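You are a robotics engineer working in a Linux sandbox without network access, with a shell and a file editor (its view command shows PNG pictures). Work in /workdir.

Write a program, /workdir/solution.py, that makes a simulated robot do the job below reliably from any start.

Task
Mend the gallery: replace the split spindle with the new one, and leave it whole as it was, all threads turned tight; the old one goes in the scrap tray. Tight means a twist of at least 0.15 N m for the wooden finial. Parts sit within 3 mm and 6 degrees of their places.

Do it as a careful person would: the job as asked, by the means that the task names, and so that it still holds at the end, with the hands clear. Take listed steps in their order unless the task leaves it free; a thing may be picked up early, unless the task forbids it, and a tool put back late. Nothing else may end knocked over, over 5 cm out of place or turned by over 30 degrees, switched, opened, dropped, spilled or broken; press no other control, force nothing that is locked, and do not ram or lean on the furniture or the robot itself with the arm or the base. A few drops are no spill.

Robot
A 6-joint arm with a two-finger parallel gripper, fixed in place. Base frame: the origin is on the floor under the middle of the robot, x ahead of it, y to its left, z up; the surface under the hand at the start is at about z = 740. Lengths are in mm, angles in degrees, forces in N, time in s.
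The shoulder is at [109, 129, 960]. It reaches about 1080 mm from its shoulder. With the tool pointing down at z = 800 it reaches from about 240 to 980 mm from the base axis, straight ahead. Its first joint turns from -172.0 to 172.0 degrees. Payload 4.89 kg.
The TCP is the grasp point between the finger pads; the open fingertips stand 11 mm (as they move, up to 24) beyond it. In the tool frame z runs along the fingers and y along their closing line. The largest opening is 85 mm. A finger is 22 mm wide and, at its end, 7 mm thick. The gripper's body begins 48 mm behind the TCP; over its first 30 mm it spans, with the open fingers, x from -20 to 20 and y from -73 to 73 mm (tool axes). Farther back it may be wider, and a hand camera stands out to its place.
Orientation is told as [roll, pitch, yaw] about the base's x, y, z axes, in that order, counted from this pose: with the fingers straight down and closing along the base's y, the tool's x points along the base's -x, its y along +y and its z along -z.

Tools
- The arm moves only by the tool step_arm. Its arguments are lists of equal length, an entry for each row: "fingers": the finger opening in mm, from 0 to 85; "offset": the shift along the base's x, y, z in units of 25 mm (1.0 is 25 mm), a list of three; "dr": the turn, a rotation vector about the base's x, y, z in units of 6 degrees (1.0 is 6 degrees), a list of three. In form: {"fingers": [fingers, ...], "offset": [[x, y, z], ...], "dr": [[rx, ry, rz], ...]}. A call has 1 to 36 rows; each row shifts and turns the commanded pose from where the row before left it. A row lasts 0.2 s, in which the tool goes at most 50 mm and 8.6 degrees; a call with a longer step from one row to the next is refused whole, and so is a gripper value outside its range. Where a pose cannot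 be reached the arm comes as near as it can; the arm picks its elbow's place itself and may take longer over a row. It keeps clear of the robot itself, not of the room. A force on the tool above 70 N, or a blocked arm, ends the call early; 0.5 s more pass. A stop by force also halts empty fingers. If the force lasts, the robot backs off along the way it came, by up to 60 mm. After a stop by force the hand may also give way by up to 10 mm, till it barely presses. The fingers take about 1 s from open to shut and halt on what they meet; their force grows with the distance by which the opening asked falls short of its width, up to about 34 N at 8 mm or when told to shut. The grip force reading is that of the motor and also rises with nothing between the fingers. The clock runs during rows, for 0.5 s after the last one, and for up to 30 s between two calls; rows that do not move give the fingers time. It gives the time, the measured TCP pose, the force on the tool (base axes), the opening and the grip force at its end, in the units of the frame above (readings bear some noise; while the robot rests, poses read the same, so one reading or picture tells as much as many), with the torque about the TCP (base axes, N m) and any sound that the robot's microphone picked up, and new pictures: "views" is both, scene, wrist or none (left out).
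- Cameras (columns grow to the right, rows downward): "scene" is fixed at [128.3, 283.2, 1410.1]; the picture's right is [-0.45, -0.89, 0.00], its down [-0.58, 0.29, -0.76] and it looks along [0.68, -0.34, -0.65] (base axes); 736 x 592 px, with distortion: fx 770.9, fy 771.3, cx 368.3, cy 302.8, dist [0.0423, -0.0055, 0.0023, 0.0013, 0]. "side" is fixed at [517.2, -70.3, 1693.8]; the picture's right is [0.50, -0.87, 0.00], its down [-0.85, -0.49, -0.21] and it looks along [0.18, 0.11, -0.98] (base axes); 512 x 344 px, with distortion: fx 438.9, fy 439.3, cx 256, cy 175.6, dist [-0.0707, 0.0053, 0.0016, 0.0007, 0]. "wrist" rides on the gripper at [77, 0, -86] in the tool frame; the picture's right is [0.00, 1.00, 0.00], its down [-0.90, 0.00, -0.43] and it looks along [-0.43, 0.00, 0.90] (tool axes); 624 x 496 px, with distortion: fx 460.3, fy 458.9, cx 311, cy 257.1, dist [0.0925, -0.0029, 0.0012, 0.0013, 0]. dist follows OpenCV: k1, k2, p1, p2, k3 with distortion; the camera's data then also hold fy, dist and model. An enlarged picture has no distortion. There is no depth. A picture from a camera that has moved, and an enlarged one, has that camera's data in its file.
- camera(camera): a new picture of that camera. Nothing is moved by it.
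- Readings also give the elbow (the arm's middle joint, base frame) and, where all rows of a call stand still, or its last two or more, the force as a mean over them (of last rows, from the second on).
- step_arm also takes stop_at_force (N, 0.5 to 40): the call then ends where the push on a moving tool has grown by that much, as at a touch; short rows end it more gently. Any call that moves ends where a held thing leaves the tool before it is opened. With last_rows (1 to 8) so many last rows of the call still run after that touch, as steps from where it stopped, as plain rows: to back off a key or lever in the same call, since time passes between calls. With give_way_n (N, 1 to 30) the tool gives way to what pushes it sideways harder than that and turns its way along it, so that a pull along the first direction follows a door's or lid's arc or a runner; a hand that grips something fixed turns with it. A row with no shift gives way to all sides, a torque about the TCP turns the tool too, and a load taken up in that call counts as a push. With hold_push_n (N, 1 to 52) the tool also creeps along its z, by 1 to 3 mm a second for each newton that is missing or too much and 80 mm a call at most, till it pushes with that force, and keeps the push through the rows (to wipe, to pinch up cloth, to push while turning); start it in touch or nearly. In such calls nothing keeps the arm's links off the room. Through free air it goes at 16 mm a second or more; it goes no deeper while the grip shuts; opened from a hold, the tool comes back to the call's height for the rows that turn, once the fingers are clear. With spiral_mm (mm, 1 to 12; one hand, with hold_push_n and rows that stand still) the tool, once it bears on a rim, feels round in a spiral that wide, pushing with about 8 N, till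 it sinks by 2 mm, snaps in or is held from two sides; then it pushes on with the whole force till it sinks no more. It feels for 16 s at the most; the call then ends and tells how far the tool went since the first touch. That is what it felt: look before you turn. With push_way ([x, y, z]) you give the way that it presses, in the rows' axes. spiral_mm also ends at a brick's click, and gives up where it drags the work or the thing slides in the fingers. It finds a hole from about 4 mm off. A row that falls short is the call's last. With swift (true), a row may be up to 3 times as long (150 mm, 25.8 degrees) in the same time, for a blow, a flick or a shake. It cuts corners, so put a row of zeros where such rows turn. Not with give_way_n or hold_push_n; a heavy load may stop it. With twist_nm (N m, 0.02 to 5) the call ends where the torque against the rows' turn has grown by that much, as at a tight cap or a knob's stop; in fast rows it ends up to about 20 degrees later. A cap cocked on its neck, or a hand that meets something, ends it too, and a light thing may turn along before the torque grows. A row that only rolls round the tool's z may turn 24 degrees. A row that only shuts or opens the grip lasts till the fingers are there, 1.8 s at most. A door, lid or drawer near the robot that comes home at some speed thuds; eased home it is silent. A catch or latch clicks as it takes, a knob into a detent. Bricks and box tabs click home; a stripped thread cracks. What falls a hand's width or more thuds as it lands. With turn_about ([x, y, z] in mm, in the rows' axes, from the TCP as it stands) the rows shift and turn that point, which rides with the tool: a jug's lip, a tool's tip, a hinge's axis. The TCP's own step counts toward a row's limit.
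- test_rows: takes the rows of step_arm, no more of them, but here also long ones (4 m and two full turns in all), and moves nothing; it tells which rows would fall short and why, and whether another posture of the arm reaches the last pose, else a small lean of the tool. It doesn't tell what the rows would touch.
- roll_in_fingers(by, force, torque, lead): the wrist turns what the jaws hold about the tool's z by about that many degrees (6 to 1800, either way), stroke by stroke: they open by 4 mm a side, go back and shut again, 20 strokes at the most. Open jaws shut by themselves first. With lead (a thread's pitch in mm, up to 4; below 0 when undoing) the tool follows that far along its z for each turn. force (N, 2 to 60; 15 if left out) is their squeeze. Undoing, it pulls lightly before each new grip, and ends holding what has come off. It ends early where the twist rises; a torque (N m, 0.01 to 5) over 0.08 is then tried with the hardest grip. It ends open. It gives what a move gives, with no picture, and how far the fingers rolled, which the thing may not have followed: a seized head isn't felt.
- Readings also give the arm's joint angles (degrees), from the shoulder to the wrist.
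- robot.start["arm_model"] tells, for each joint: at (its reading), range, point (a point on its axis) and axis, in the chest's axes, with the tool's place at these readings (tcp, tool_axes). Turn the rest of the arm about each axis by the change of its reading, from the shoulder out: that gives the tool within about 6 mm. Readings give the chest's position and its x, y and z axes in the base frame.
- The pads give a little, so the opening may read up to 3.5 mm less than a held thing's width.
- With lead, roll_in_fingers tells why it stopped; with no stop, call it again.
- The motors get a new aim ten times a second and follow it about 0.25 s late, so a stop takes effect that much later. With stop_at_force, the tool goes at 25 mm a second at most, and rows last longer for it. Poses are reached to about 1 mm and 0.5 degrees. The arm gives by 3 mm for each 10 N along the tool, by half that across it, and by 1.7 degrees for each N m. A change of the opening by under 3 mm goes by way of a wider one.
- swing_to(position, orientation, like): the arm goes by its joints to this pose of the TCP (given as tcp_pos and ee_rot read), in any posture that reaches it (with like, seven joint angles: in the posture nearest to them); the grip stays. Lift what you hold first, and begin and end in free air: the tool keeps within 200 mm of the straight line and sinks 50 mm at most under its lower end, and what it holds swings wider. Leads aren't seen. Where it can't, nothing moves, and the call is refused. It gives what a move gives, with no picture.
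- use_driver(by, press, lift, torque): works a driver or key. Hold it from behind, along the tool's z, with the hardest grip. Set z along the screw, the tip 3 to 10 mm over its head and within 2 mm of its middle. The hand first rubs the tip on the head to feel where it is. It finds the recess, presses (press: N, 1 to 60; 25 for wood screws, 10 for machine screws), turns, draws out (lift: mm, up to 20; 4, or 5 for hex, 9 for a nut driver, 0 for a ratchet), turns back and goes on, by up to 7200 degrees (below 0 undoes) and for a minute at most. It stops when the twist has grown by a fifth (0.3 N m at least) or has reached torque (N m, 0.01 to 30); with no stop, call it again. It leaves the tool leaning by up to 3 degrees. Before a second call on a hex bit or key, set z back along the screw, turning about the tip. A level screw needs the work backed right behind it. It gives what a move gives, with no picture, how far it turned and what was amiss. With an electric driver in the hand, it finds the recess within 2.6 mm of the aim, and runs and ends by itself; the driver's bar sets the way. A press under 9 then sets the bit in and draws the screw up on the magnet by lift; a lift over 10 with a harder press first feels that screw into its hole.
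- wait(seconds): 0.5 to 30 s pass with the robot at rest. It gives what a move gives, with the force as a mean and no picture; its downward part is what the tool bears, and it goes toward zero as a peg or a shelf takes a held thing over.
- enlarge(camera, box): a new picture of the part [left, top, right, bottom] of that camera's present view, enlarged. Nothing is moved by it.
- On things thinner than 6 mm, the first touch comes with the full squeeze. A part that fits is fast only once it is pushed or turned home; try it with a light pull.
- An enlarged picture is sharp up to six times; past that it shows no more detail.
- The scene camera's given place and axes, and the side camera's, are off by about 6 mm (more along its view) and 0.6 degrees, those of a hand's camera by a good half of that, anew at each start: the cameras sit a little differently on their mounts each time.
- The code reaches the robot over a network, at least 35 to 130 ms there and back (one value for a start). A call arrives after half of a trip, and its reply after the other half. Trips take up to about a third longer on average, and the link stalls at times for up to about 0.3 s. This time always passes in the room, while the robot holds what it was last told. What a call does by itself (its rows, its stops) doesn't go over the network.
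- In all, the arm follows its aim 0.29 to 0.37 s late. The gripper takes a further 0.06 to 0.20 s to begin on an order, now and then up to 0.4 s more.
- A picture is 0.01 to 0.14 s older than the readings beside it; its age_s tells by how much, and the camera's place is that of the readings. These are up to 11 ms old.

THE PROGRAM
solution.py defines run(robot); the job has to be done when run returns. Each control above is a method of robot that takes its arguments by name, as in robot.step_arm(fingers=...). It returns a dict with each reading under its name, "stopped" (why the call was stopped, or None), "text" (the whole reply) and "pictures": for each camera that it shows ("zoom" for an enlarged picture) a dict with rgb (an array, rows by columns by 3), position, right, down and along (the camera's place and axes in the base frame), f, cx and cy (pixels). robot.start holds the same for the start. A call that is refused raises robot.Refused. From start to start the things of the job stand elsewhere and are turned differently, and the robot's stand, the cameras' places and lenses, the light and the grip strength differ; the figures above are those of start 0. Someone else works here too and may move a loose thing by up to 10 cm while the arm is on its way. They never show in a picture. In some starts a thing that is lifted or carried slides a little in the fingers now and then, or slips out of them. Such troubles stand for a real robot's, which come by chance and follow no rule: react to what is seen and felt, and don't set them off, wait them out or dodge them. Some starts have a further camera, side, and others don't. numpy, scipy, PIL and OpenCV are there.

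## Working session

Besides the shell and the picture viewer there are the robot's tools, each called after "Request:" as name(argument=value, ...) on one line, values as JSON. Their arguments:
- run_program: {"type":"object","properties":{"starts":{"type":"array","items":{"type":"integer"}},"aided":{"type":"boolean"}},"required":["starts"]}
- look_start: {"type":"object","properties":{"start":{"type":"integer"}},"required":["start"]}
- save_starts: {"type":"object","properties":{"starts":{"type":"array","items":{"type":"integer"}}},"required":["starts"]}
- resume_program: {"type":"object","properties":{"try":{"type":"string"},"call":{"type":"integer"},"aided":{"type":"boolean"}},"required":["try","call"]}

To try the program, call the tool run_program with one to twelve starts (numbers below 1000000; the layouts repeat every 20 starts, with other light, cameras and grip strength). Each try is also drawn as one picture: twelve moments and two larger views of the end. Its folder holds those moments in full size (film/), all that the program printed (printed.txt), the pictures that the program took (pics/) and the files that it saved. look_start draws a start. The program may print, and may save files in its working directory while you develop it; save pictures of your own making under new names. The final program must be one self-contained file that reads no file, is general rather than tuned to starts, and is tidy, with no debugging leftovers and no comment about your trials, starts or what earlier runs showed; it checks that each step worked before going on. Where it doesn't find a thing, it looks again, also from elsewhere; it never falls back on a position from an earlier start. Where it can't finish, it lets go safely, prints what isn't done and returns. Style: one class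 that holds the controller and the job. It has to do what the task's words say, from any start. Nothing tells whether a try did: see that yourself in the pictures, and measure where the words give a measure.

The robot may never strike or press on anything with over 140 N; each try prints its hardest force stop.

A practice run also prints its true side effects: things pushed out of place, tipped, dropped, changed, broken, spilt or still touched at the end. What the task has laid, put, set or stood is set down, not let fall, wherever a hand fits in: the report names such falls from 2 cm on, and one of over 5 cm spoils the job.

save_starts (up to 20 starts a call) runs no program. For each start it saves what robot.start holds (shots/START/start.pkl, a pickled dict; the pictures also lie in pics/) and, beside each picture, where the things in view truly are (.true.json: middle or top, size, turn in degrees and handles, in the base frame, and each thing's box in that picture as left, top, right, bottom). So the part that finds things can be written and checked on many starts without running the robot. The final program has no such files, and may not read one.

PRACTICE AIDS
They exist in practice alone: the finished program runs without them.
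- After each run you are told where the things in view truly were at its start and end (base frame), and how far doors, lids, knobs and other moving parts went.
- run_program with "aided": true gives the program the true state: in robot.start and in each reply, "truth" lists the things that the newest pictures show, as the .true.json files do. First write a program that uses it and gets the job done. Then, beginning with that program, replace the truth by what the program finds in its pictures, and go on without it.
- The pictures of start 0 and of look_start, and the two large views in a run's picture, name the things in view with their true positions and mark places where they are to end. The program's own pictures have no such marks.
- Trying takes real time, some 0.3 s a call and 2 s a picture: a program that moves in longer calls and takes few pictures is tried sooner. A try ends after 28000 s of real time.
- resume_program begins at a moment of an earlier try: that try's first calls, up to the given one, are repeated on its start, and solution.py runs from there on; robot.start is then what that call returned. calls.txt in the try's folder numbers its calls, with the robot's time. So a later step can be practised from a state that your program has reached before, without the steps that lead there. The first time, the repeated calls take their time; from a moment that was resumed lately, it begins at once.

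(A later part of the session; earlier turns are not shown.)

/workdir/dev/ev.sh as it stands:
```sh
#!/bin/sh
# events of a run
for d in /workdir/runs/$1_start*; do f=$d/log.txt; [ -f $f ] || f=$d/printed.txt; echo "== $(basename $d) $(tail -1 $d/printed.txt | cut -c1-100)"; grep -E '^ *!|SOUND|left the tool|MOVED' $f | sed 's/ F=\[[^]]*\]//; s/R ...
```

Request:
run_program(starts=[812,813,814,815,816,817,818,819,820,821,822,823], aided=true)

```text
start 812: the program ran to its end; ended at 728 s after 407 calls; force stops 0; side effects: none; picture: runs/041_start812/film.png
truly, at the start (base frame, mm): spindle middle [505.0, -348.0, 803.0], turned -90.0 degrees; spindle middle [385.0, -260.0, 794.0], turned -90.0 degrees; spindle middle [505.0, -420.0, 803.0], turned -90.0 degrees; spindle middle [505.0, -456.0, 803.0], turned -90.0 degrees; spindle middle [505.0, -492.0, 803.0], turned -90.0 degrees; gallery hand rail middle [505.0, -420.0, 848.0], turned -90.0 degrees; wooden finial middle [505.0, -310.0, 875.0], turned -90.0 degrees; wooden finial middle [505.0, -530.0, 875.0], turned -90.0 degrees; split spindle middle [505.0, -384.0, 803.0], turned -90.0 degrees; scrap tray top [393.0, -477.0, 744.0], turned -14.0 degrees; scrap tray middle [393.0, -477.0, 753.0], turned -14.0 degrees
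truly, at the end (base frame, mm): spindle middle [505.0, -348.0, 803.0], turned -90.0 degrees; spindle middle [505.0, -384.0, 803.0], turned -90.0 degrees; spindle middle [505.0, -420.0, 803.0], turned -90.0 degrees; spindle middle [505.0, -456.0, 803.0], turned -90.0 degrees; spindle middle [505.0, -492.0, 803.0], turned -90.0 degrees; gallery hand rail middle [505.0, -420.0, 848.0], turned -90.0 degrees; wooden finial middle [505.0, -310.0, 875.0], turned 26.0 degrees; wooden finial middle [505.0, -530.0, 875.0], turned 63.0 degrees; split spindle middle [391.0, -479.0, 751.0], turned 4.0 degrees; scrap tray top [393.0, -477.0, 744.0], turned -14.0 degrees; scrap tray middle [393.0, -477.0, 753.0], turned -14.0 degrees; gallery leaflet middle [726.0, -543.0, 873.0], turned -94.0 degrees
The gallery is mended.

start 813: the program ran to its end; ended at 749 s after 412 calls; force stops 0; side effects: none; picture: runs/041_start813/film.png
truly, at the start (base frame, mm): spindle middle [298.0, 655.0, 803.0], turned 0.0 degrees; spindle middle [210.0, 535.0, 794.0], turned 0.0 degrees; spindle middle [370.0, 655.0, 803.0], turned 0.0 degrees; spindle middle [406.0, 655.0, 803.0], turned 0.0 degrees; spindle middle [442.0, 655.0, 803.0], turned 0.0 degrees; gallery hand rail middle [370.0, 655.0, 848.0], turned 0.0 degrees; wooden finial middle [260.0, 655.0, 875.0], turned 0.0 degrees; wooden finial middle [480.0, 655.0, 875.0], turned 0.0 degrees; split spindle middle [334.0, 655.0, 803.0], turned 0.0 degrees; scrap tray top [610.0, 585.0, 744.0], turned 0.0 degrees
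truly, at the end (base frame, mm): spindle middle [298.0, 655.0, 803.0], turned 0.0 degrees; spindle middle [335.0, 655.0, 803.0], turned 0.0 degrees; spindle middle [370.0, 655.0, 803.0], turned 0.0 degrees; spindle middle [406.0, 655.0, 803.0], turned 0.0 degrees; spindle middle [442.0, 655.0, 803.0], turned 0.0 degrees; gallery hand rail middle [370.0, 655.0, 848.0], turned 0.0 degrees; wooden finial middle [260.0, 655.0, 875.0], turned 154.0 degrees; wooden finial middle [480.0, 655.0, 875.0], turned 154.0 degrees; split spindle middle [619.0, 584.0, 751.0], turned 180.0 degrees; scrap tray top [610.0, 585.0, 744.0], turned 0.0 degrees; scrap tray middle [610.0, 585.0, 753.0], turned 0.0 degrees
The gallery is mended.

start 814: the program ran to its end; ended at 765 s after 410 calls; force stops 0; side effects: none; picture: runs/041_start814/film.png
truly, at the start (base frame, mm): spindle middle [709.0, 217.0, 803.0], turned -45.0 degrees; spindle middle [562.0, 194.0, 794.0], turned -45.0 degrees; spindle middle [760.0, 166.0, 803.0], turned -45.0 degrees; spindle middle [786.0, 141.0, 803.0], turned -45.0 degrees; spindle middle [811.0, 115.0, 803.0], turned -45.0 degrees; gallery hand rail middle [760.0, 166.0, 848.0], turned -45.0 degrees; wooden finial middle [682.0, 244.0, 875.0], turned -45.0 degrees; wooden finial middle [838.0, 88.0, 875.0], turned -45.0 degrees; split spindle middle [735.0, 192.0, 803.0], turned -45.0 degrees; scrap tray top [880.0, -53.0, 744.0], turned -45.0 degrees
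truly, at the end (base frame, mm): spindle middle [709.0, 217.0, 803.0], turned -45.0 degrees; spindle middle [735.0, 192.0, 803.0], turned -44.0 degrees; spindle middle [760.0, 166.0, 803.0], turned -45.0 degrees; spindle middle [786.0, 141.0, 803.0], turned -45.0 degrees; spindle middle [811.0, 115.0, 803.0], turned -45.0 degrees; gallery hand rail middle [760.0, 166.0, 848.0], turned -45.0 degrees; wooden finial middle [682.0, 244.0, 875.0], turned 117.0 degrees; wooden finial middle [838.0, 88.0, 875.0], turned 111.0 degrees; split spindle middle [879.0, -55.0, 751.0], turned -39.0 degrees; scrap tray top [880.0, -53.0, 744.0], turned -45.0 degrees; scrap tray middle [880.0, -53.0, 753.0], turned -45.0 degrees
The gallery is mended.

start 815: the program ran to its end; ended at 745 s after 413 calls; force stops 0; side effects: none; picture: runs/041_start815/film.png
truly, at the start (base frame, mm): spindle middle [359.0, -639.0, 803.0], turned -135.0 degrees; spindle middle [336.0, -491.0, 794.0], turned -135.0 degrees; spindle middle [308.0, -689.0, 803.0], turned -135.0 degrees; spindle middle [282.0, -715.0, 803.0], turned -135.0 degrees; spindle middle [257.0, -740.0, 803.0], turned -135.0 degrees; gallery hand rail middle [308.0, -689.0, 848.0], turned -135.0 degrees; wooden finial middle [385.0, -612.0, 875.0], turned -135.0 degrees; wooden finial middle [230.0, -767.0, 875.0], turned -135.0 degrees; split spindle middle [333.0, -664.0, 803.0], turned -135.0 degrees; scrap tray top [88.0, -810.0, 744.0], turned -135.0 degrees; scrap tray middle [88.0, -810.0, 753.0], turned -135.0 degrees
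truly, at the end (base frame, mm): spindle middle [359.0, -638.0, 803.0], turned -135.0 degrees; spindle middle [333.0, -664.0, 803.0], turned -135.0 degrees; spindle middle [308.0, -689.0, 803.0], turned -135.0 degrees; spindle middle [282.0, -715.0, 803.0], turned -135.0 degrees; spindle middle [257.0, -740.0, 803.0], turned -135.0 degrees; gallery hand rail middle [308.0, -689.0, 848.0], turned -135.0 degrees; wooden finial middle [385.0, -612.0, 875.0], turned 0.0 degrees; wooden finial middle [230.0, -767.0, 875.0], turned 19.0 degrees; split spindle middle [87.0, -809.0, 751.0], turned 41.0 degrees; scrap tray top [88.0, -810.0, 744.0], turned -135.0 degrees; scrap tray middle [88.0, -810.0, 753.0], turned -135.0 degrees; gallery leaflet middle [430.0, -865.0, 873.0], turned -123.0 degrees
The gallery is mended.

start 816: the program ran to its end; ended at 760 s after 407 calls; force stops 0; side effects: none; picture: runs/041_start816/film.png
truly, at the start (base frame, mm): spindle middle [605.0, -198.0, 803.0], turned -90.0 degrees; spindle middle [485.0, -110.0, 794.0], turned -90.0 degrees; spindle middle [605.0, -270.0, 803.0], turned -90.0 degrees; spindle middle [605.0, -306.0, 803.0], turned -90.0 degrees; spindle middle [605.0, -342.0, 803.0], turned -90.0 degrees; gallery hand rail middle [605.0, -270.0, 848.0], turned -90.0 degrees; wooden finial middle [605.0, -160.0, 875.0], turned -90.0 degrees; wooden finial middle [605.0, -380.0, 875.0], turned -90.0 degrees; split spindle middle [605.0, -234.0, 803.0], turned -90.0 degrees; scrap tray top [509.0, -409.0, 744.0], turned 3.0 degrees
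truly, at the end (base frame, mm): spindle middle [605.0, -198.0, 803.0], turned -90.0 degrees; spindle middle [605.0, -234.0, 803.0], turned -90.0 degrees; spindle middle [605.0, -270.0, 803.0], turned -90.0 degrees; spindle middle [605.0, -306.0, 803.0], turned -90.0 degrees; spindle middle [605.0, -342.0, 803.0], turned -90.0 degrees; gallery hand rail middle [606.0, -269.0, 848.0], turned -90.0 degrees; wooden finial middle [605.0, -160.0, 875.0], turned 28.0 degrees; wooden finial middle [605.0, -380.0, 875.0], turned 65.0 degrees; split spindle middle [504.0, -410.0, 751.0], turned 1.0 degrees; scrap tray top [509.0, -409.0, 744.0], turned 3.0 degrees; scrap tray middle [509.0, -409.0, 753.0], turned 3.0 degrees; gallery leaflet middle [838.0, -395.0, 873.0], turned -97.0 degrees
The gallery is mended.

start 817: the program ran to its end; ended at 763 s after 413 calls; force stops 0; side effects: none; picture: runs/041_start817/film.png
truly, at the start (base frame, mm): spindle middle [248.0, 605.0, 803.0], turned 0.0 degrees; spindle middle [160.0, 485.0, 794.0], turned 0.0 degrees; spindle middle [320.0, 605.0, 803.0], turned 0.0 degrees; spindle middle [356.0, 605.0, 803.0], turned 0.0 degrees; spindle middle [392.0, 605.0, 803.0], turned 0.0 degrees; gallery hand rail middle [320.0, 605.0, 848.0], turned 0.0 degrees; wooden finial middle [210.0, 605.0, 875.0], turned 0.0 degrees; wooden finial middle [430.0, 605.0, 875.0], turned 0.0 degrees; split spindle middle [284.0, 605.0, 803.0], turned 0.0 degrees; scrap tray top [288.0, 448.0, 744.0], turned -83.0 degrees; scrap tray middle [288.0, 448.0, 753.0], turned -83.0 degrees
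truly, at the end (base frame, mm): spindle middle [248.0, 605.0, 803.0], turned 0.0 degrees; spindle middle [284.0, 605.0, 803.0], turned 2.0 degrees; spindle middle [320.0, 605.0, 803.0], turned 0.0 degrees; spindle middle [356.0, 605.0, 803.0], turned 0.0 degrees; spindle middle [392.0, 605.0, 803.0], turned 0.0 degrees; gallery hand rail middle [321.0, 604.0, 848.0], turned 0.0 degrees; wooden finial middle [210.0, 605.0, 875.0], turned 158.0 degrees; wooden finial middle [430.0, 605.0, 875.0], turned 60.0 degrees; split spindle middle [291.0, 448.0, 751.0], turned 106.0 degrees; scrap tray top [288.0, 448.0, 744.0], turned -83.0 degrees; scrap tray middle [288.0, 448.0, 753.0], turned -83.0 degrees
The gallery is mended.

start 818: the program ran to its end; ended at 709 s after 410 calls; force stops 0; side effects: none; picture: runs/041_start818/film.png
truly, at the start (base frame, mm): spindle middle [298.0, 655.0, 803.0], turned 0.0 degrees; spindle middle [210.0, 535.0, 794.0], turned 0.0 degrees; spindle middle [370.0, 655.0, 803.0], turned 0.0 degrees; spindle middle [406.0, 655.0, 803.0], turned 0.0 degrees; spindle middle [442.0, 655.0, 803.0], turned 0.0 degrees; gallery hand rail middle [370.0, 655.0, 848.0], turned 0.0 degrees; wooden finial middle [260.0, 655.0, 875.0], turned 0.0 degrees; wooden finial middle [480.0, 655.0, 875.0], turned 0.0 degrees; split spindle middle [334.0, 655.0, 803.0], turned 0.0 degrees; scrap tray top [610.0, 585.0, 744.0], turned 0.0 degrees
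truly, at the end (base frame, mm): spindle middle [298.0, 655.0, 803.0], turned 0.0 degrees; spindle middle [334.0, 655.0, 803.0], turned 0.0 degrees; spindle middle [370.0, 655.0, 803.0], turned 0.0 degrees; spindle middle [406.0, 655.0, 803.0], turned 0.0 degrees; spindle middle [442.0, 655.0, 803.0], turned 0.0 degrees; gallery hand rail middle [371.0, 655.0, 848.0], turned 0.0 degrees; wooden finial middle [260.0, 655.0, 875.0], turned 164.0 degrees; wooden finial middle [480.0, 655.0, 875.0], turned 159.0 degrees; split spindle middle [620.0, 581.0, 751.0], turned 180.0 degrees; scrap tray top [610.0, 585.0, 744.0], turned 0.0 degrees; scrap tray middle [610.0, 585.0, 753.0], turned 0.0 degrees; gallery leaflet middle [449.0, 878.0, 873.0], turned -12.0 degrees
The gallery is mended.

start 819: the program ran to its end; ended at 1101 s after 551 calls; force stops 0; side effects: none; picture: runs/041_start819/film.png
truly, at the start (base frame, mm): spindle middle [398.0, 605.0, 803.0], turned 0.0 degrees; spindle middle [310.0, 485.0, 794.0], turned 0.0 degrees; spindle middle [470.0, 605.0, 803.0], turned 0.0 degrees; spindle middle [506.0, 605.0, 803.0], turned 0.0 degrees; spindle middle [542.0, 605.0, 803.0], turned 0.0 degrees; gallery hand rail middle [470.0, 605.0, 848.0], turned 0.0 degrees; wooden finial middle [360.0, 605.0, 875.0], turned 0.0 degrees; wooden finial middle [580.0, 605.0, 875.0], turned 0.0 degrees; split spindle middle [434.0, 605.0, 803.0], turned 0.0 degrees; scrap tray top [710.0, 535.0, 744.0], turned 0.0 degrees
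truly, at the end (base frame, mm): spindle middle [398.0, 605.0, 803.0], turned 2.0 degrees; spindle middle [434.0, 605.0, 803.0], turned 0.0 degrees; spindle middle [470.0, 605.0, 803.0], turned 0.0 degrees; spindle middle [506.0, 605.0, 803.0], turned 0.0 degrees; spindle middle [542.0, 605.0, 803.0], turned 0.0 degrees; gallery hand rail middle [471.0, 605.0, 848.0], turned 0.0 degrees; wooden finial middle [360.0, 605.0, 875.0], turned 125.0 degrees; wooden finial middle [580.0, 605.0, 875.0], turned 154.0 degrees; split spindle middle [701.0, 532.0, 751.0], turned 1.0 degrees; scrap tray top [710.0, 535.0, 744.0], turned 0.0 degrees; scrap tray middle [710.0, 535.0, 753.0], turned 0.0 degrees; gallery leaflet middle [516.0, 845.0, 873.0], turned 11.0 degrees
The gallery is mended.

start 820: the program ran to its end; ended at 747 s after 409 calls; force stops 0; side effects: none; picture: runs/041_start820/film.png
truly, at the start (base frame, mm): spindle middle [639.0, 146.0, 803.0], turned -45.0 degrees; spindle middle [491.0, 124.0, 794.0], turned -45.0 degrees; spindle middle [689.0, 95.0, 803.0], turned -45.0 degrees; spindle middle [715.0, 70.0, 803.0], turned -45.0 degrees; spindle middle [740.0, 45.0, 803.0], turned -45.0 degrees; gallery hand rail middle [689.0, 95.0, 848.0], turned -45.0 degrees; wooden finial middle [612.0, 173.0, 875.0], turned -45.0 degrees; wooden finial middle [767.0, 18.0, 875.0], turned -45.0 degrees; split spindle middle [664.0, 121.0, 803.0], turned -45.0 degrees; scrap tray top [810.0, -124.0, 744.0], turned -45.0 degrees
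truly, at the end (base frame, mm): spindle middle [639.0, 146.0, 803.0], turned -45.0 degrees; spindle middle [664.0, 121.0, 803.0], turned -45.0 degrees; spindle middle [689.0, 95.0, 803.0], turned -45.0 degrees; spindle middle [715.0, 70.0, 803.0], turned -45.0 degrees; spindle middle [740.0, 44.0, 803.0], turned -45.0 degrees; gallery hand rail middle [690.0, 95.0, 848.0], turned -45.0 degrees; wooden finial middle [612.0, 173.0, 875.0], turned 111.0 degrees; wooden finial middle [767.0, 18.0, 875.0], turned 180.0 degrees; split spindle middle [808.0, -125.0, 751.0], turned -30.0 degrees; scrap tray top [810.0, -124.0, 744.0], turned -45.0 degrees; scrap tray middle [810.0, -124.0, 753.0], turned -45.0 degrees; gallery leaflet middle [908.0, 177.0, 873.0], turned -61.0 degrees
The gallery is mended.

start 821: the program ran to its end; ended at 708 s after 404 calls; force stops 0; side effects: none; picture: runs/041_start821/film.png
truly, at the start (base frame, mm): spindle middle [198.0, 655.0, 803.0], turned 0.0 degrees; spindle middle [110.0, 535.0, 794.0], turned 0.0 degrees; spindle middle [270.0, 655.0, 803.0], turned 0.0 degrees; spindle middle [306.0, 655.0, 803.0], turned 0.0 degrees; spindle middle [342.0, 655.0, 803.0], turned 0.0 degrees; gallery hand rail middle [270.0, 655.0, 848.0], turned 0.0 degrees; wooden finial middle [160.0, 655.0, 875.0], turned 0.0 degrees; wooden finial middle [380.0, 655.0, 875.0], turned 0.0 degrees; split spindle middle [234.0, 655.0, 803.0], turned 0.0 degrees; scrap tray top [420.0, 569.0, 744.0], turned -86.0 degrees; scrap tray middle [420.0, 569.0, 753.0], turned -86.0 degrees
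truly, at the end (base frame, mm): spindle middle [198.0, 655.0, 803.0], turned 0.0 degrees; spindle middle [234.0, 655.0, 803.0], turned 0.0 degrees; spindle middle [270.0, 655.0, 803.0], turned 0.0 degrees; spindle middle [306.0, 655.0, 803.0], turned 0.0 degrees; spindle middle [342.0, 655.0, 803.0], turned 0.0 degrees; gallery hand rail middle [270.0, 655.0, 848.0], turned 0.0 degrees; wooden finial middle [160.0, 655.0, 875.0], turned 55.0 degrees; wooden finial middle [380.0, 655.0, 875.0], turned 157.0 degrees; split spindle middle [418.0, 568.0, 751.0], turned 93.0 degrees; scrap tray top [420.0, 569.0, 744.0], turned -86.0 degrees; scrap tray middle [420.0, 569.0, 753.0], turned -86.0 degrees; gallery leaflet middle [437.0, 867.0, 873.0], turned -14.0 degrees
The gallery is mended.

start 822: the program ran to its end; ended at 710 s after 402 calls; force stops 0; side effects: none; picture: runs/041_start822/film.png
truly, at the start (base frame, mm): spindle middle [298.0, 605.0, 803.0], turned 0.0 degrees; spindle middle [210.0, 485.0, 794.0], turned 0.0 degrees; spindle middle [370.0, 605.0, 803.0], turned 0.0 degrees; spindle middle [406.0, 605.0, 803.0], turned 0.0 degrees; spindle middle [442.0, 605.0, 803.0], turned 0.0 degrees; gallery hand rail middle [370.0, 605.0, 848.0], turned 0.0 degrees; wooden finial middle [260.0, 605.0, 875.0], turned 0.0 degrees; wooden finial middle [480.0, 605.0, 875.0], turned 0.0 degrees; split spindle middle [334.0, 605.0, 803.0], turned 0.0 degrees; scrap tray top [291.0, 471.0, 744.0], turned 5.0 degrees
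truly, at the end (base frame, mm): spindle middle [298.0, 605.0, 803.0], turned 0.0 degrees; spindle middle [334.0, 605.0, 803.0], turned 0.0 degrees; spindle middle [370.0, 605.0, 803.0], turned 0.0 degrees; spindle middle [406.0, 605.0, 803.0], turned 0.0 degrees; spindle middle [442.0, 605.0, 803.0], turned 0.0 degrees; gallery hand rail middle [371.0, 604.0, 848.0], turned 0.0 degrees; wooden finial middle [260.0, 605.0, 875.0], turned 70.0 degrees; wooden finial middle [480.0, 605.0, 875.0], turned 149.0 degrees; split spindle middle [288.0, 467.0, 751.0], turned 7.0 degrees; scrap tray top [291.0, 472.0, 744.0], turned 5.0 degrees; scrap tray middle [291.0, 472.0, 753.0], turned 5.0 degrees
The gallery is mended.

start 823: the program ran to its end; ended at 728 s after 403 calls; force stops 0; side effects: none; picture: runs/041_start823/film.png
truly, at the start (base frame, mm): spindle middle [639.0, 76.0, 803.0], turned -45.0 degrees; spindle middle [491.0, 53.0, 794.0], turned -45.0 degrees; spindle middle [689.0, 25.0, 803.0], turned -45.0 degrees; spindle middle [715.0, -1.0, 803.0], turned -45.0 degrees; spindle middle [740.0, -26.0, 803.0], turned -45.0 degrees; gallery hand rail middle [689.0, 25.0, 848.0], turned -45.0 degrees; wooden finial middle [612.0, 103.0, 875.0], turned -45.0 degrees; wooden finial middle [767.0, -53.0, 875.0], turned -45.0 degrees; split spindle middle [664.0, 50.0, 803.0], turned -45.0 degrees; scrap tray top [827.0, -129.0, 744.0], turned 129.0 degrees
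truly, at the end (base frame, mm): spindle middle [639.0, 76.0, 803.0], turned -45.0 degrees; spindle middle [664.0, 51.0, 803.0], turned -45.0 degrees; spindle middle [689.0, 25.0, 803.0], turned -45.0 degrees; spindle middle [715.0, -1.0, 803.0], turned -45.0 degrees; spindle middle [740.0, -26.0, 803.0], turned -45.0 degrees; gallery hand rail middle [689.0, 25.0, 848.0], turned -45.0 degrees; wooden finial middle [612.0, 103.0, 875.0], turned 111.0 degrees; wooden finial middle [767.0, -53.0, 875.0], turned 90.0 degrees; split spindle middle [824.0, -129.0, 751.0], turned -44.0 degrees; scrap tray top [827.0, -129.0, 744.0], turned 129.0 degrees; scrap tray middle [827.0, -129.0, 753.0], turned 129.0 degrees; gallery leaflet middle [898.0, 103.0, 873.0], turned -40.0 degrees
The gallery is mended.
```

```bash
cd /workdir && dev/ev.sh 041 | cut -c1-200 | head -80; for s in 820 817 821; do echo == $s; grep -n "roll \|strong_roll" runs/041_start$s/log.txt | tail -22 | cut -c1-170; done
```

```text
== 041_start812 The gallery is mended.
== 041_start813 The gallery is mended.
== 041_start814 The gallery is mended.
== 041_start815 The gallery is mended.
== 041_start816 The gallery is mended.
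== 041_start817 The gallery is mended.
== 041_start818 The gallery is mended.
== 041_start819 The gallery is mended.
!pick['hand rail', '', '', 13.0] t=312.1 call=165 hand=[-34.6  -0.4 160.1] y0.2 t0.2 o=16.3 ('the hand rail slipped from the fingers')
      STOP step_arm stopped in row 10: the held thing left the tool; the commanded pose is now the measured one
      SOUND ['heard: thud']
 !start_thread['left finial'] t=535.4 call=312 hand=[-94.8 -72.1 172.5] y156.9 t0.1 o=0.0 ('the left finial slipped from the fingers')
!screw_on['left finial'] t=535.4 call=312 hand=[-94.8 -72.1 172.5] y156.9 t0.1 o=0.0 ('the left finial slipped from the fingers')
!screw_on['left finial'] t=784.2 call=392 hand=[-109.7    0.1  144.7] y52.3 t1.9 o=34.7 ("the left finial doesn't come tight")
== 041_start820 The gallery is mended.
== 041_start821 The gallery is mended.
== 041_start822 The gallery is mended.
== 041_start823 The gallery is mended.
== 820
36:     roll 334 dz=1.0 F=[ 0.4 -2.9  2.2] T=-0.01 j6=-167.1 
38:     roll 334 dz=0.9 F=[ 0.  -3.2  1.1] T=-0.04 j6=-167.0 
40:     roll 334 dz=0.8 F=[-0.6 -3.   2.4] T=-0.04 j6=-167.2 
42:     roll 334 dz=1.2 F=[-0.5 -2.4  4.1] T=-0.03 j6=-166.9 
44:     roll 334 dz=0.7 F=[ 0.  -2.6  2.6] T=-0.01 j6=-167.3 
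46:     roll 334 dz=0.3 F=[ 0.  -3.7  1.4] T=0.0 j6=-167.0 
156:     roll -314 dz=-0.9 F=[-2.2 -0.9  4.5] T=0.04 j6=147.1 
159:     roll -334 dz=-0.8 F=[-0.9  0.4 -0.5] T=0.05 j6=167.1 
160:     roll -334 dz=-1.0 F=[-0.4 -0.4  0.2] T=0.04 j6=166.9 
161:     roll -334 dz=-0.8 F=[-0.5  0.9 -0.3] T=0.03 j6=167.2 
162:     roll -334 dz=-0.9 F=[ 0.2 -0.5  0.4] T=0.02 j6=167.0 
163:     roll -334 dz=-0.9 F=[ 0.3  0.6 -0.4] T=0.03 j6=167.1 
165:     roll -334 dz=-1.0 F=[-0.1 -0.8  0. ] T=-0.05 j6=8.9 stopped in row 10: the torque grew by the amount asked; the 
167: strong_roll[] t=590.3 call=324 hand=[-109.6    0.4  144.7] y21.1 t0.3 o=34.8 F=[-0.1 -0.2  0.1] r=the twist at the wrist rose to the torque asked for  cpu=0.0
185:     roll -314 dz=-0.5 F=[0.  0.3 4. ] T=0.0 j6=147.8 
188:     roll -334 dz=-0.9 F=[ 1.1 -4.2 -0.4] T=0.01 j6=167.3 
189:     roll -334 dz=-0.9 F=[ 0.1 -3.1 -0.5] T=-0.04 j6=167.4 
190:     roll -334 dz=-0.8 F=[ 2.5 -2.5  0.5] T=0.0 j6=167.1 
191:     roll -334 dz=-0.7 F=[ 1.  -4.1  0.2] T=0.02 j6=167.1 
192:     roll -334 dz=-1.1 F=[ 0.2 -3.  -1. ] T=-0.03 j6=167.0 
194:     roll -334 dz=-1.0 F=[-1.3 -0.8  1.1] T=-0.06 j6=14.7 stopped in row 10: the torque grew by the amount asked; the 
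196: strong_roll[] t=721.7 call=389 hand=[110.4  -0.2 145. ] y60.2 t0.1 o=35.5 F=[ 0.1 -0.1  0. ] r=the twist at the wrist rose to the torque asked for  cpu=0.0
== 817
35:     roll 334 dz=0.9 F=[-4.2  1.4  4.5] T=-0.03 j6=-166.8 
37:     roll 334 dz=1.0 F=[-3.1  2.   2. ] T=-0.02 j6=-167.0 
39:     roll 334 dz=0.9 F=[-4.9 -1.6  7. ] T=-0.03 j6=-167.0 
41:     roll 334 dz=0.8 F=[-5.1 -1.6  1.6] T=-0.04 j6=-167.3 
43:     roll 334 dz=0.9 F=[-4.3 -1.3 -2.2] T=-0.04 j6=-166.6 
45:     roll 334 dz=0.9 F=[-3.1  1.4 -0.5] T=0.01 j6=-167.2 
160:     roll -314 dz=-1.1 F=[-0.8  1.3  4.3] T=0.03 j6=147.3 
163:     roll -334 dz=-0.7 F=[-1.7 -2.3 -0.5] T=0.01 j6=167.0 
164:     roll -334 dz=-0.6 F=[0.2 4.8 0. ] T=0.03 j6=167.1 
165:     roll -334 dz=-0.8 F=[ 0.3  0.6 -3.7] T=0.01 j6=167.0 
166:     roll -334 dz=-1.0 F=[-1.8 -2.4  0.7] T=0.02 j6=167.2 
167:     roll -334 dz=-0.9 F=[ 0.1 -0.2  0.5] T=0.03 j6=167.0 
169:     roll -334 dz=-1.1 F=[ 3.   4.1 -0.3] T=-0.04 j6=14.7 stopped in row 10: the torque grew by the amount asked; the 
171: strong_roll[] t=608.1 call=328 hand=[-109.8   -0.5  144.6] y83.7 t0.1 o=35.5 F=[-0.3 -0.2  0.1] r=the twist at the wrist rose to the torque asked for  cpu=0.0
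189:     roll -314 dz=-1.2 F=[-0.6 -1.   4.6] T=0.02 j6=147.3 
192:     roll -334 dz=-0.9 F=[-0.3 -0.1 -2.5] T=0.0 j6=167.0 
193:     roll -334 dz=-0.9 F=[-2.6  2.8 -0.7] T=-0.01 j6=167.4 
194:     roll -334 dz=-1.0 F=[ 2.5 -1.7 -0.7] T=0.03 j6=167.1 
195:     roll -334 dz=-1.2 F=[-2.4  1.7  0.3] T=0.01 j6=167.3 
196:     roll -334 dz=-0.8 F=[-0.2  0.1 -2.2] T=0.03 j6=167.2 
198:     roll -334 dz=-0.5 F=[ 0.1 -0.4  0.3] T=-0.09 j6=12.5 stopped in row 10: the torque grew by the amount asked; the 
200: strong_roll[] t=741.4 call=393 hand=[110.1   0.4 144. ] y76.4 t0.2 o=35.5 F=[-0.1  0.3  0.2] r=the twist at the wrist rose to the torque asked for  cpu=0.0
== 821
35:     roll 334 dz=0.8 F=[ 0.8 -1.3  2.7] T=0.01 j6=-167.2 
37:     roll 334 dz=0.9 F=[ 0.7 -1.7  2.8] T=-0.04 j6=-166.9 
39:     roll 334 dz=0.9 F=[ 0.7 -0.3  3.5] T=-0.02 j6=-167.1 
41:     roll 334 dz=0.9 F=[ 0.5 -0.2  2.6] T=-0.02 j6=-167.2 
43:     roll 334 dz=0.7 F=[2.1 2.1 1.5] T=-0.03 j6=-167.1 
45:     roll 334 dz=0.5 F=[0.4 0.5 2.9] T=0.02 j6=-167.0 
155:     roll -314 dz=-0.9 F=[ 0.3 -0.6  4.6] T=0.02 j6=147.2 
158:     roll -334 dz=-0.8 F=[ 2.4 -1.9 -0.1] T=0.01 j6=167.7 
159:     roll -334 dz=-0.9 F=[ 0.   0.3 -3. ] T=-0.02 j6=167.3 
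160:     roll -334 dz=-1.0 F=[ 2.8 -0.9  0.6] T=0.04 j6=167.4 
161:     roll -334 dz=-0.8 F=[ 0.4 -3.1  0.7] T=0.03 j6=167.3 
162:     roll -334 dz=-0.7 F=[ 0.  -0.3 -2.3] T=-0.03 j6=167.0 
164:     roll -334 dz=-0.6 F=[ 0.6 -0.1 -0.1] T=-0.09 j6=10.5 stopped in row 9: the torque grew by the amount asked; the c
166: strong_roll[] t=556.0 call=320 hand=[-109.9    0.1  145. ] y99.9 t0.0 o=34.7 F=[-0.1  0.2 -0.2] r=the twist at the wrist rose to the torque asked for  cpu=0.0
184:     roll -314 dz=-0.9 F=[ 1.5 -0.5  4.1] T=0.0 j6=147.1 
187:     roll -334 dz=-0.9 F=[-0.7  5.3 -0.2] T=0.02 j6=167.3 
188:     roll -334 dz=-0.6 F=[-0.2  0.  -2.1] T=0.01 j6=167.0 
189:     roll -334 dz=-1.3 F=[-0.1 -1.2 -2.6] T=-0.02 j6=166.8 
190:     roll -334 dz=-1.1 F=[ 0.4  0.2 -3.3] T=-0.01 j6=167.1 
191:     roll -334 dz=-1.1 F=[0.5 0.1 0. ] T=-0.05 j6=167.1 
193:     roll -334 dz=-0.5 F=[ 0.4 -0.2 -0.5] T=-0.03 j6=12.8 stopped in row 10: the torque grew by the amount asked; the 
195: strong_roll[] t=686.4 call=384 hand=[110.1  -0.1 144.4] y83.0 t0.1 o=34.8 F=[-0.1  0.2  0. ] r=the twist at the wrist rose to the torque asked for  cpu=0.0
```

```bash
cd /workdir && grep -n "" runs/041_start819/log.txt | sed -n '/left finial slipped/,$p' | grep -v "fit share\|hole " | cut -c1-230 | head -90
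```

```text
180: !start_thread['left finial'] t=535.4 call=312 hand=[-94.8 -72.1 172.5] y156.9 t0.1 o=0.0 F=[0.3 0.4 0.2] RuntimeError('the left finial slipped from the fingers')
181:!screw_on['left finial'] t=535.4 call=312 hand=[-94.8 -72.1 172.5] y156.9 t0.1 o=0.0 F=[0.3 0.4 0.2] RuntimeError('the left finial slipped from the fingers')
182:screw on the left finial: the left finial slipped from the fingers
183: find_tray[] t=544.6 call=317 hand=[239.3 -69.5 188.3] y89.9 t0.2 o=84.5 F=[-0.5  0.9  0. ] r=True [240.3 -69.6   0. ] y-0.1 t0.0 cpu=0.9
187:  measure['left finial', '', ''] t=555.5 call=327 hand=[ -64.9 -206.6  199.6] y89.9 t0.1 o=84.5 F=[0.2 0.5 0.2] r=True pose=[ -76.  -117.3   11.6] y18.0 t89.6 loose cpu=1.1
188: locate['left finial'] t=555.5 call=327 hand=[ -64.9 -206.6  199.6] y89.9 t0.1 o=84.5 F=[0.2 0.5 0.2] r= pose=[ -76.  -117.3   11.6] y18.0 t89.6 loose cpu=2.0
189: pick['left finial', '', '', 13.0] t=571.0 call=335 hand=[ -58.2 -145.2   49.8] y-56.0 t54.7 o=22.9 F=[0.5 0.2 0.3] r= pose=[ -76.6 -118.3   37. ] y-93.4 t89.7 held cpu=0.2
190:      held truth wooden finial [ 0.4 -0.1  0.1] 90 90
192: check_grip[] t=571.0 call=336 hand=[ -58.2 -145.2   49.8] y-56.0 t54.7 o=22.9 F=[0.5 0.2 0.3] r= pose=[ -76.6 -118.3   37. ] y-93.4 t89.7 held cpu=0.1
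193:      held truth wooden finial [ 0.3  0.5 -1.4] 1 0
195:  check_grip[] t=578.2 call=339 hand=[ -81.8 -140.1   72.7] y135.1 t34.9 o=22.9 F=[ 0.  -0.3  0.4] r= pose=[ -90.7 -131.1   40.1] y135.0 t0.1 held cpu=0.1
196:  touch[55, 3] t=582.7 call=341 hand=[ -82.4 -140.6   32.6] y135.1 t35.0 o=22.9 F=[-0.2  0.1  0.9] r=True  cpu=0.0
197:  let_go[] t=585.4 call=343 hand=[ -82.7 -141.2   77.8] y135.0 t34.9 o=37.0 F=[ 0.1  0.  -0.4] r=  cpu=0.0
198: park['left finial'] t=585.4 call=343 hand=[ -82.7 -141.2   77.8] y135.0 t34.9 o=37.0 F=[ 0.1  0.  -0.4] r=  cpu=0.6
199: find_tray[] t=589.3 call=346 hand=[240.5 -71.5 190.2] y90.3 t0.1 o=85.1 F=[ 0.7 -0.1 -1. ] r=True [240.4 -70.2   0. ] y-0.1 t0.0 cpu=1.2
204:  measure['left finial', '', ''] t=598.7 call=353 hand=[ -92.5 -202.8  197.6] y89.9 t0.2 o=85.1 F=[0.4 0.4 0.3] r=True pose=[ -91.7 -131.5    0.7] y133.4 t0.0 loose cpu=1.5
205: locate['left finial'] t=598.7 call=353 hand=[ -92.5 -202.8  197.6] y89.9 t0.2 o=85.1 F=[0.4 0.4 0.3] r= pose=[ -91.7 -131.5    0.7] y133.4 t0.0 loose cpu=1.5
206: pick['left finial', '', '', 13.0] t=610.9 call=361 hand=[ -93.1 -131.5   56.1] y89.9 t0.4 o=23.6 F=[0.2 0.3 0.3] r= pose=[ -93.3 -131.4   26.9] y89.9 t0.4 held cpu=0.2
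207:      held truth wooden finial [ 0.7 -0.3 -0.8] 0 0
209: check_grip[] t=610.9 call=362 hand=[ -93.1 -131.5   56.1] y89.9 t0.4 o=23.6 F=[0.2 0.3 0.3] r= pose=[ -93.3 -131.4   26.9] y89.9 t0.4 held cpu=0.1
210:  touch[20, 4] t=619.1 call=366 hand=[-109.9   -0.9  161.3] y-140.5 t0.3 o=23.1 F=[ 0.2  0.  -0.2] r=True  cpu=0.0
211:  press[6, 3] t=636.4 call=367 hand=[-110.9   -2.5  160.9] y-141.8 t0.1 o=23.1 F=[-1.2 -0.8  5.8] r=  cpu=0.0
212:     roll -314 dz=0.0 F=[-0.3 -0.7  4.4] T=0.04 j6=146.8 
213:  comes_free[] t=645.6 call=372 hand=[-110.8   -2.9  167.8] y-94.6 t0.3 o=23.1 F=[ 0.2 -0.1 -0. ] r=True  cpu=0.0
214:  touch[20, 4] t=657.6 call=376 hand=[-111.2    0.8  161.2] y-140.9 t0.1 o=23.1 F=[-1.1  1.   0.4] r=True  cpu=0.0
215:  press[6, 4] t=674.9 call=377 hand=[-104.9    4.1  159.2] y-140.4 t1.4 o=23.1 F=[ 0.1 -0.5  5.8] r=  cpu=0.0
216:     roll -314 dz=-4.3 F=[-19.7 -19.4   1.9] T=0.01 j6=146.4 
217:  comes_free[] t=682.2 call=381 hand=[-108.8    1.5  154.9] y-94.4 t2.2 o=23.4 F=[-21.4 -18.3  -1.1] r=False  cpu=0.0
218: start_thread['left finial'] t=682.2 call=381 hand=[-108.8    1.5  154.9] y-94.4 t2.2 o=23.4 F=[-21.4 -18.3  -1.1] r=  cpu=0.2
219:      STOP step_arm stopped in row 4: the torque grew by the amount asked; the commanded pose is now the measured one
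220:     roll -334 dz=-0.3 F=[-1.8 -2.6  0.5] T=-0.02 j6=-109.0 stopped in row 4: the torque grew by the amount asked; the c
221: strong_roll[] t=725.7 call=390 hand=[-109.5    0.1  146.1] y52.6 t0.9 o=34.7 F=[-0.2  0.2 -0.2] r=  cpu=0.0
222: strong_roll[] t=754.9 call=391 hand=[-109.5    0.1  145.7] y52.4 t1.5 o=34.7 F=[ 0.1 -0.   0.1] r=  cpu=0.0
223: strong_roll[] t=784.2 call=392 hand=[-109.7    0.1  144.7] y52.3 t1.9 o=34.7 F=[0.  0.1 0.1] r=  cpu=0.0
224:!screw_on['left finial'] t=784.2 call=392 hand=[-109.7    0.1  144.7] y52.3 t1.9 o=34.7 F=[0.  0.1 0.1] RuntimeError("the left finial doesn't come tight")
225:screw on the left finial: the left finial doesn't come tight
226: find_tray[] t=792.0 call=397 hand=[238.4 -71.5 189.7] y89.9 t0.2 o=85.3 F=[-1.  -0.3  0.7] r=True [240.2 -69.9   0. ] y-0.1 t0.0 cpu=0.8
227:     roll 334 dz=0.9 F=[-2.2  0.3  4.4] T=-0.03 j6=-167.3 
228:  comes_free[] t=813.3 call=407 hand=[-110.8   -0.8  151.5] y-140.7 t0.4 o=24.2 F=[-1.9  0.1  4.1] r=False  cpu=0.0
229:     roll 334 dz=0.7 F=[1.  0.5 0.3] T=-0.01 j6=-166.9 
230:  comes_free[] t=825.2 call=413 hand=[-110.3   -0.4  151. ] y-140.9 t0.1 o=23.8 F=[ 0.2  0.6 -0.1] r=False  cpu=0.0
231:     roll 334 dz=0.9 F=[0.2 0.6 4.8] T=-0.09 j6=-167.1 
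232:  comes_free[] t=838.2 call=420 hand=[-109.9   -0.2  152.2] y-140.7 t0.2 o=23.3 F=[-0.6 -1.3  3.1] r=False  cpu=0.0
233:     roll 334 dz=1.1 F=[ 0.9  0.  -0.1] T=-0.01 j6=-166.9 
234:  comes_free[] t=853.1 call=428 hand=[-110.3   -0.4  160.2] y-141.0 t0.2 o=22.8 F=[0.2 0.2 0.1] r=True  cpu=0.0
235: unscrew['left finial'] t=854.4 call=429 hand=[-110.4   -0.3  173. ] y-141.0 t0.2 o=22.8 F=[1.2 0.2 0.9] r=  cpu=0.2
236:  touch[20, 4] t=859.5 call=433 hand=[-110.1   -0.2  151.5] y-140.5 t0.1 o=22.8 F=[-0.3 -0.3 -0.3] r=True  cpu=0.0
237:      STOP step_arm stopped in row 5: it sank and bears again, or is held from two sides; the commanded pose is now the measured one
238:  press[6, 3] t=864.1 call=434 hand=[-110.1   -0.1  151.4] y-140.5 t0.2 o=22.8 F=[-0.3 -0.7  6. ] r=  cpu=0.0
239:     roll -314 dz=-0.9 F=[ 1.  -3.3  5. ] T=0.02 j6=146.6 
240:  comes_free[] t=871.4 call=438 hand=[-109.7   -0.3  150.5] y-94.4 t0.1 o=23.1 F=[ 2.4 -3.1  2.4] r=False  cpu=0.0
241: start_thread['left finial'] t=871.4 call=438 hand=[-109.7   -0.3  150.5] y-94.4 t0.1 o=23.1 F=[ 2.4 -3.1  2.4] r=  cpu=0.0
242:     roll -334 dz=-0.9 F=[-1.4 -3.   0.3] T=0.03 j6=167.3 
243:     roll -334 dz=-0.9 F=[ 0.1  0.8 -2.6] T=0.0 j6=166.9 
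244:     roll -334 dz=-1.1 F=[-1.3 -3.7  0.7] T=0.02 j6=167.4 
245:     roll -334 dz=-0.9 F=[ 1.  -0.2 -0.2] T=0.0 j6=167.3 
246:     roll -334 dz=-1.0 F=[1.9 0.5 0.4] T=0.02 j6=167.3 
247:      STOP step_arm stopped in row 10: the torque grew by the amount asked; the commanded pose is now the measured one
248:     roll -334 dz=-0.4 F=[-1.7 -2.2  0.2] T=-0.08 j6=10.7 stopped in row 10: the torque grew by the amount asked; the 
249:      STOP roll_in_fingers the twist at the wrist rose to the torque asked for
250: strong_roll[] t=947.9 call=467 hand=[-109.6    0.1  145.1] y81.5 t0.3 o=35.5 F=[ 0.1 -0.   0.1] r=the twist at the wrist rose to the torque asked for  cpu=0.0
252: check_home['left finial'] t=955.1 call=474 hand=[-69.5 -99.4 150.1] y90.2 t45.0 o=85.1 F=[0.3 0.6 0.3] r= pose=[-110.    0.  115.] y-0.0 t0.0 placed cpu=0.2
253:screw_on['left finial'] t=955.1 call=474 hand=[-69.5 -99.4 150.1] y90.2 t45.0 o=85.1 F=[0.3 0.6 0.3] r=  cpu=1.4
254: find_tray[] t=958.5 call=477 hand=[240.9 -70.1 188.1] y90.1 t0.0 o=85.1 F=[-0.3 -0.1 -0.3] r=True [240.3 -69.8   0. ] y-0.1 t0.0 cpu=1.0
259:  measure['right finial', '', ''] t=965.1 call=484 hand=[ 109.3 -209.6  199.4] y90.1 t0.1 o=85.1 F=[-0.2 -0.6  0.4] r=True pose=[ 110.2 -140.6    0. ] y91.4 t0.0 loose cpu=1.3
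260: locate['right finial'] t=965.1 call=484 hand=[ 109.3 -209.6  199.4] y90.1 t0.1 o=85.1 F=[-0.2 -0.6  0.4] r= pose=[ 110.2 -140.6    0. ] y91.4 t0.0 loose cpu=1.3
261: pick['right finial', '', '', 13.0] t=977.3 call=492 hand=[ 110.1 -141.    54.2] y90.1 t0.1 o=23.6 F=[ 0.2  0.4 -0.2] r= pose=[ 110.1 -140.7   25.2] y90.1 t0.1 held cpu=0.1
262:      held truth wooden finial [ 0.2 -0.1 -0.1] 0 0
264: check_grip[] t=977.3 call=493 hand=[ 110.1 -141.    54.2] y90.1 t0.1 o=23.6 F=[ 0.2  0.4 -0.2] r= pose=[ 110.1 -140.7   25.2] y90.1 t0.1 held cpu=0.1
265:  touch[20, 4] t=985.9 call=497 hand=[110.5   0.4 149.9] y-153.5 t0.3 o=23.6 F=[ 0.7  0.6 -0.2] r=True  cpu=0.0
266:      STOP step_arm stopped in row 5: it sank and bears again, or is held from two sides; the commanded pose is now the measured one
267:  press[6, 3] t=990.0 call=498 hand=[110.5   0.5 149.9] y-153.5 t0.1 o=23.6 F=[0.  1.6 5.8] r=  cpu=0.0
268:     roll -314 dz=-0.9 F=[-0.7 -1.5  3.7] T=0.0 j6=147.4 
269:  comes_free[] t=997.4 call=502 hand=[110.3   0.4 149. ] y-107.6 t0.1 o=23.6 F=[-0.7 -0.3 -0.2] r=False  cpu=0.0
270: start_thread['right finial'] t=997.4 call=502 hand=[110.3   0.4 149. ] y-107.6 t0.1 o=23.6 F=[-0.7 -0.3 -0.2] r=  cpu=0.1
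271:     roll -334 dz=-0.7 F=[-0.3 -0.2 -2.4] T=-0.05 j6=166.8 
272:     roll -334 dz=-0.8 F=[ 0.2 -1.1 -2.2] T=-0.06 j6=167.1 
273:     roll -334 dz=-1.0 F=[ 3.4 -0.8 -0.3] T=0.02 j6=167.3 
274:     roll -334 dz=-0.8 F=[ 0.6 -0.3 -4.9] T=-0.03 j6=166.9 
275:     roll -334 dz=-0.9 F=[ 1.2 -4.4  1.2] T=0.02 j6=167.5 
276:      STOP step_arm stopped in row 10: the torque grew by the amount asked; the commanded pose is now the measured one
277:     roll -334 dz=-1.0 F=[-1.2 -0.6  0. ] T=0.04 j6=16.7 stopped in row 10: the torque grew by the amount asked; the 
278:      STOP roll_in_fingers the twist at the wrist rose to the torque asked for
279: strong_roll[] t=1078.7 call=531 hand=[110.9   0.9 144.5] y50.3 t0.1 o=35.5 F=[0.  0.1 0.1] r=the twist at the wrist rose to the torque asked for  cpu=0.0
281: check_home['right finial'] t=1086.3 call=538 hand=[ 151.1 -100.2  149.4] y89.9 t45.0 o=85.2 F=[-0.8  0.  -0.1] r= pose=[110.   0. 115.] y-0.0 t0.0 placed cpu=0.2
282:screw_on['right finial'] t=1086.3 call=538 hand=[ 151.1 -100.2  149.4] y89.9 t45.0 o=85.2 F=[-0.8  0.  -0.1] r=  cpu=3.0
291:  measure['split spindle', '', ''] t=1092.8 call=545 hand=[ 231.1 -144.4  200.1] y90.0 t0.1 o=85.2 F=[ 0.6 -0.3  0.8] r=True pose=[230.5 -26.4   9.8] y-163.9 t89.5 loose cpu=1.5
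292: locate['split spindle'] t=1092.8 call=545 hand=[ 231.1 -144.4  200.1] y90.0 t0.1 o=85.2 F=[ 0.6 -0.3  0.8] r= pose=[230.5 -26.4   9.8] y-163.9 t89.5 loose cpu=1.5
293: find_tray[] t=1096.3 call=548 hand=[239.7 -70.8 190.1] y90.0 t0.1 o=85.2 F=[ 0.9  0.4 -0.6] r=True [240.5 -69.8   0. ] y-0.0 t0.0 cpu=0.9
294:scrap['split spindle'] t=1096.3 call=548 hand=[239.7 -70.8 190.1] y90.0 t0.1 o=85.2 F=[ 0.9  0.4 -0.6] r=  cpu=2.4
```

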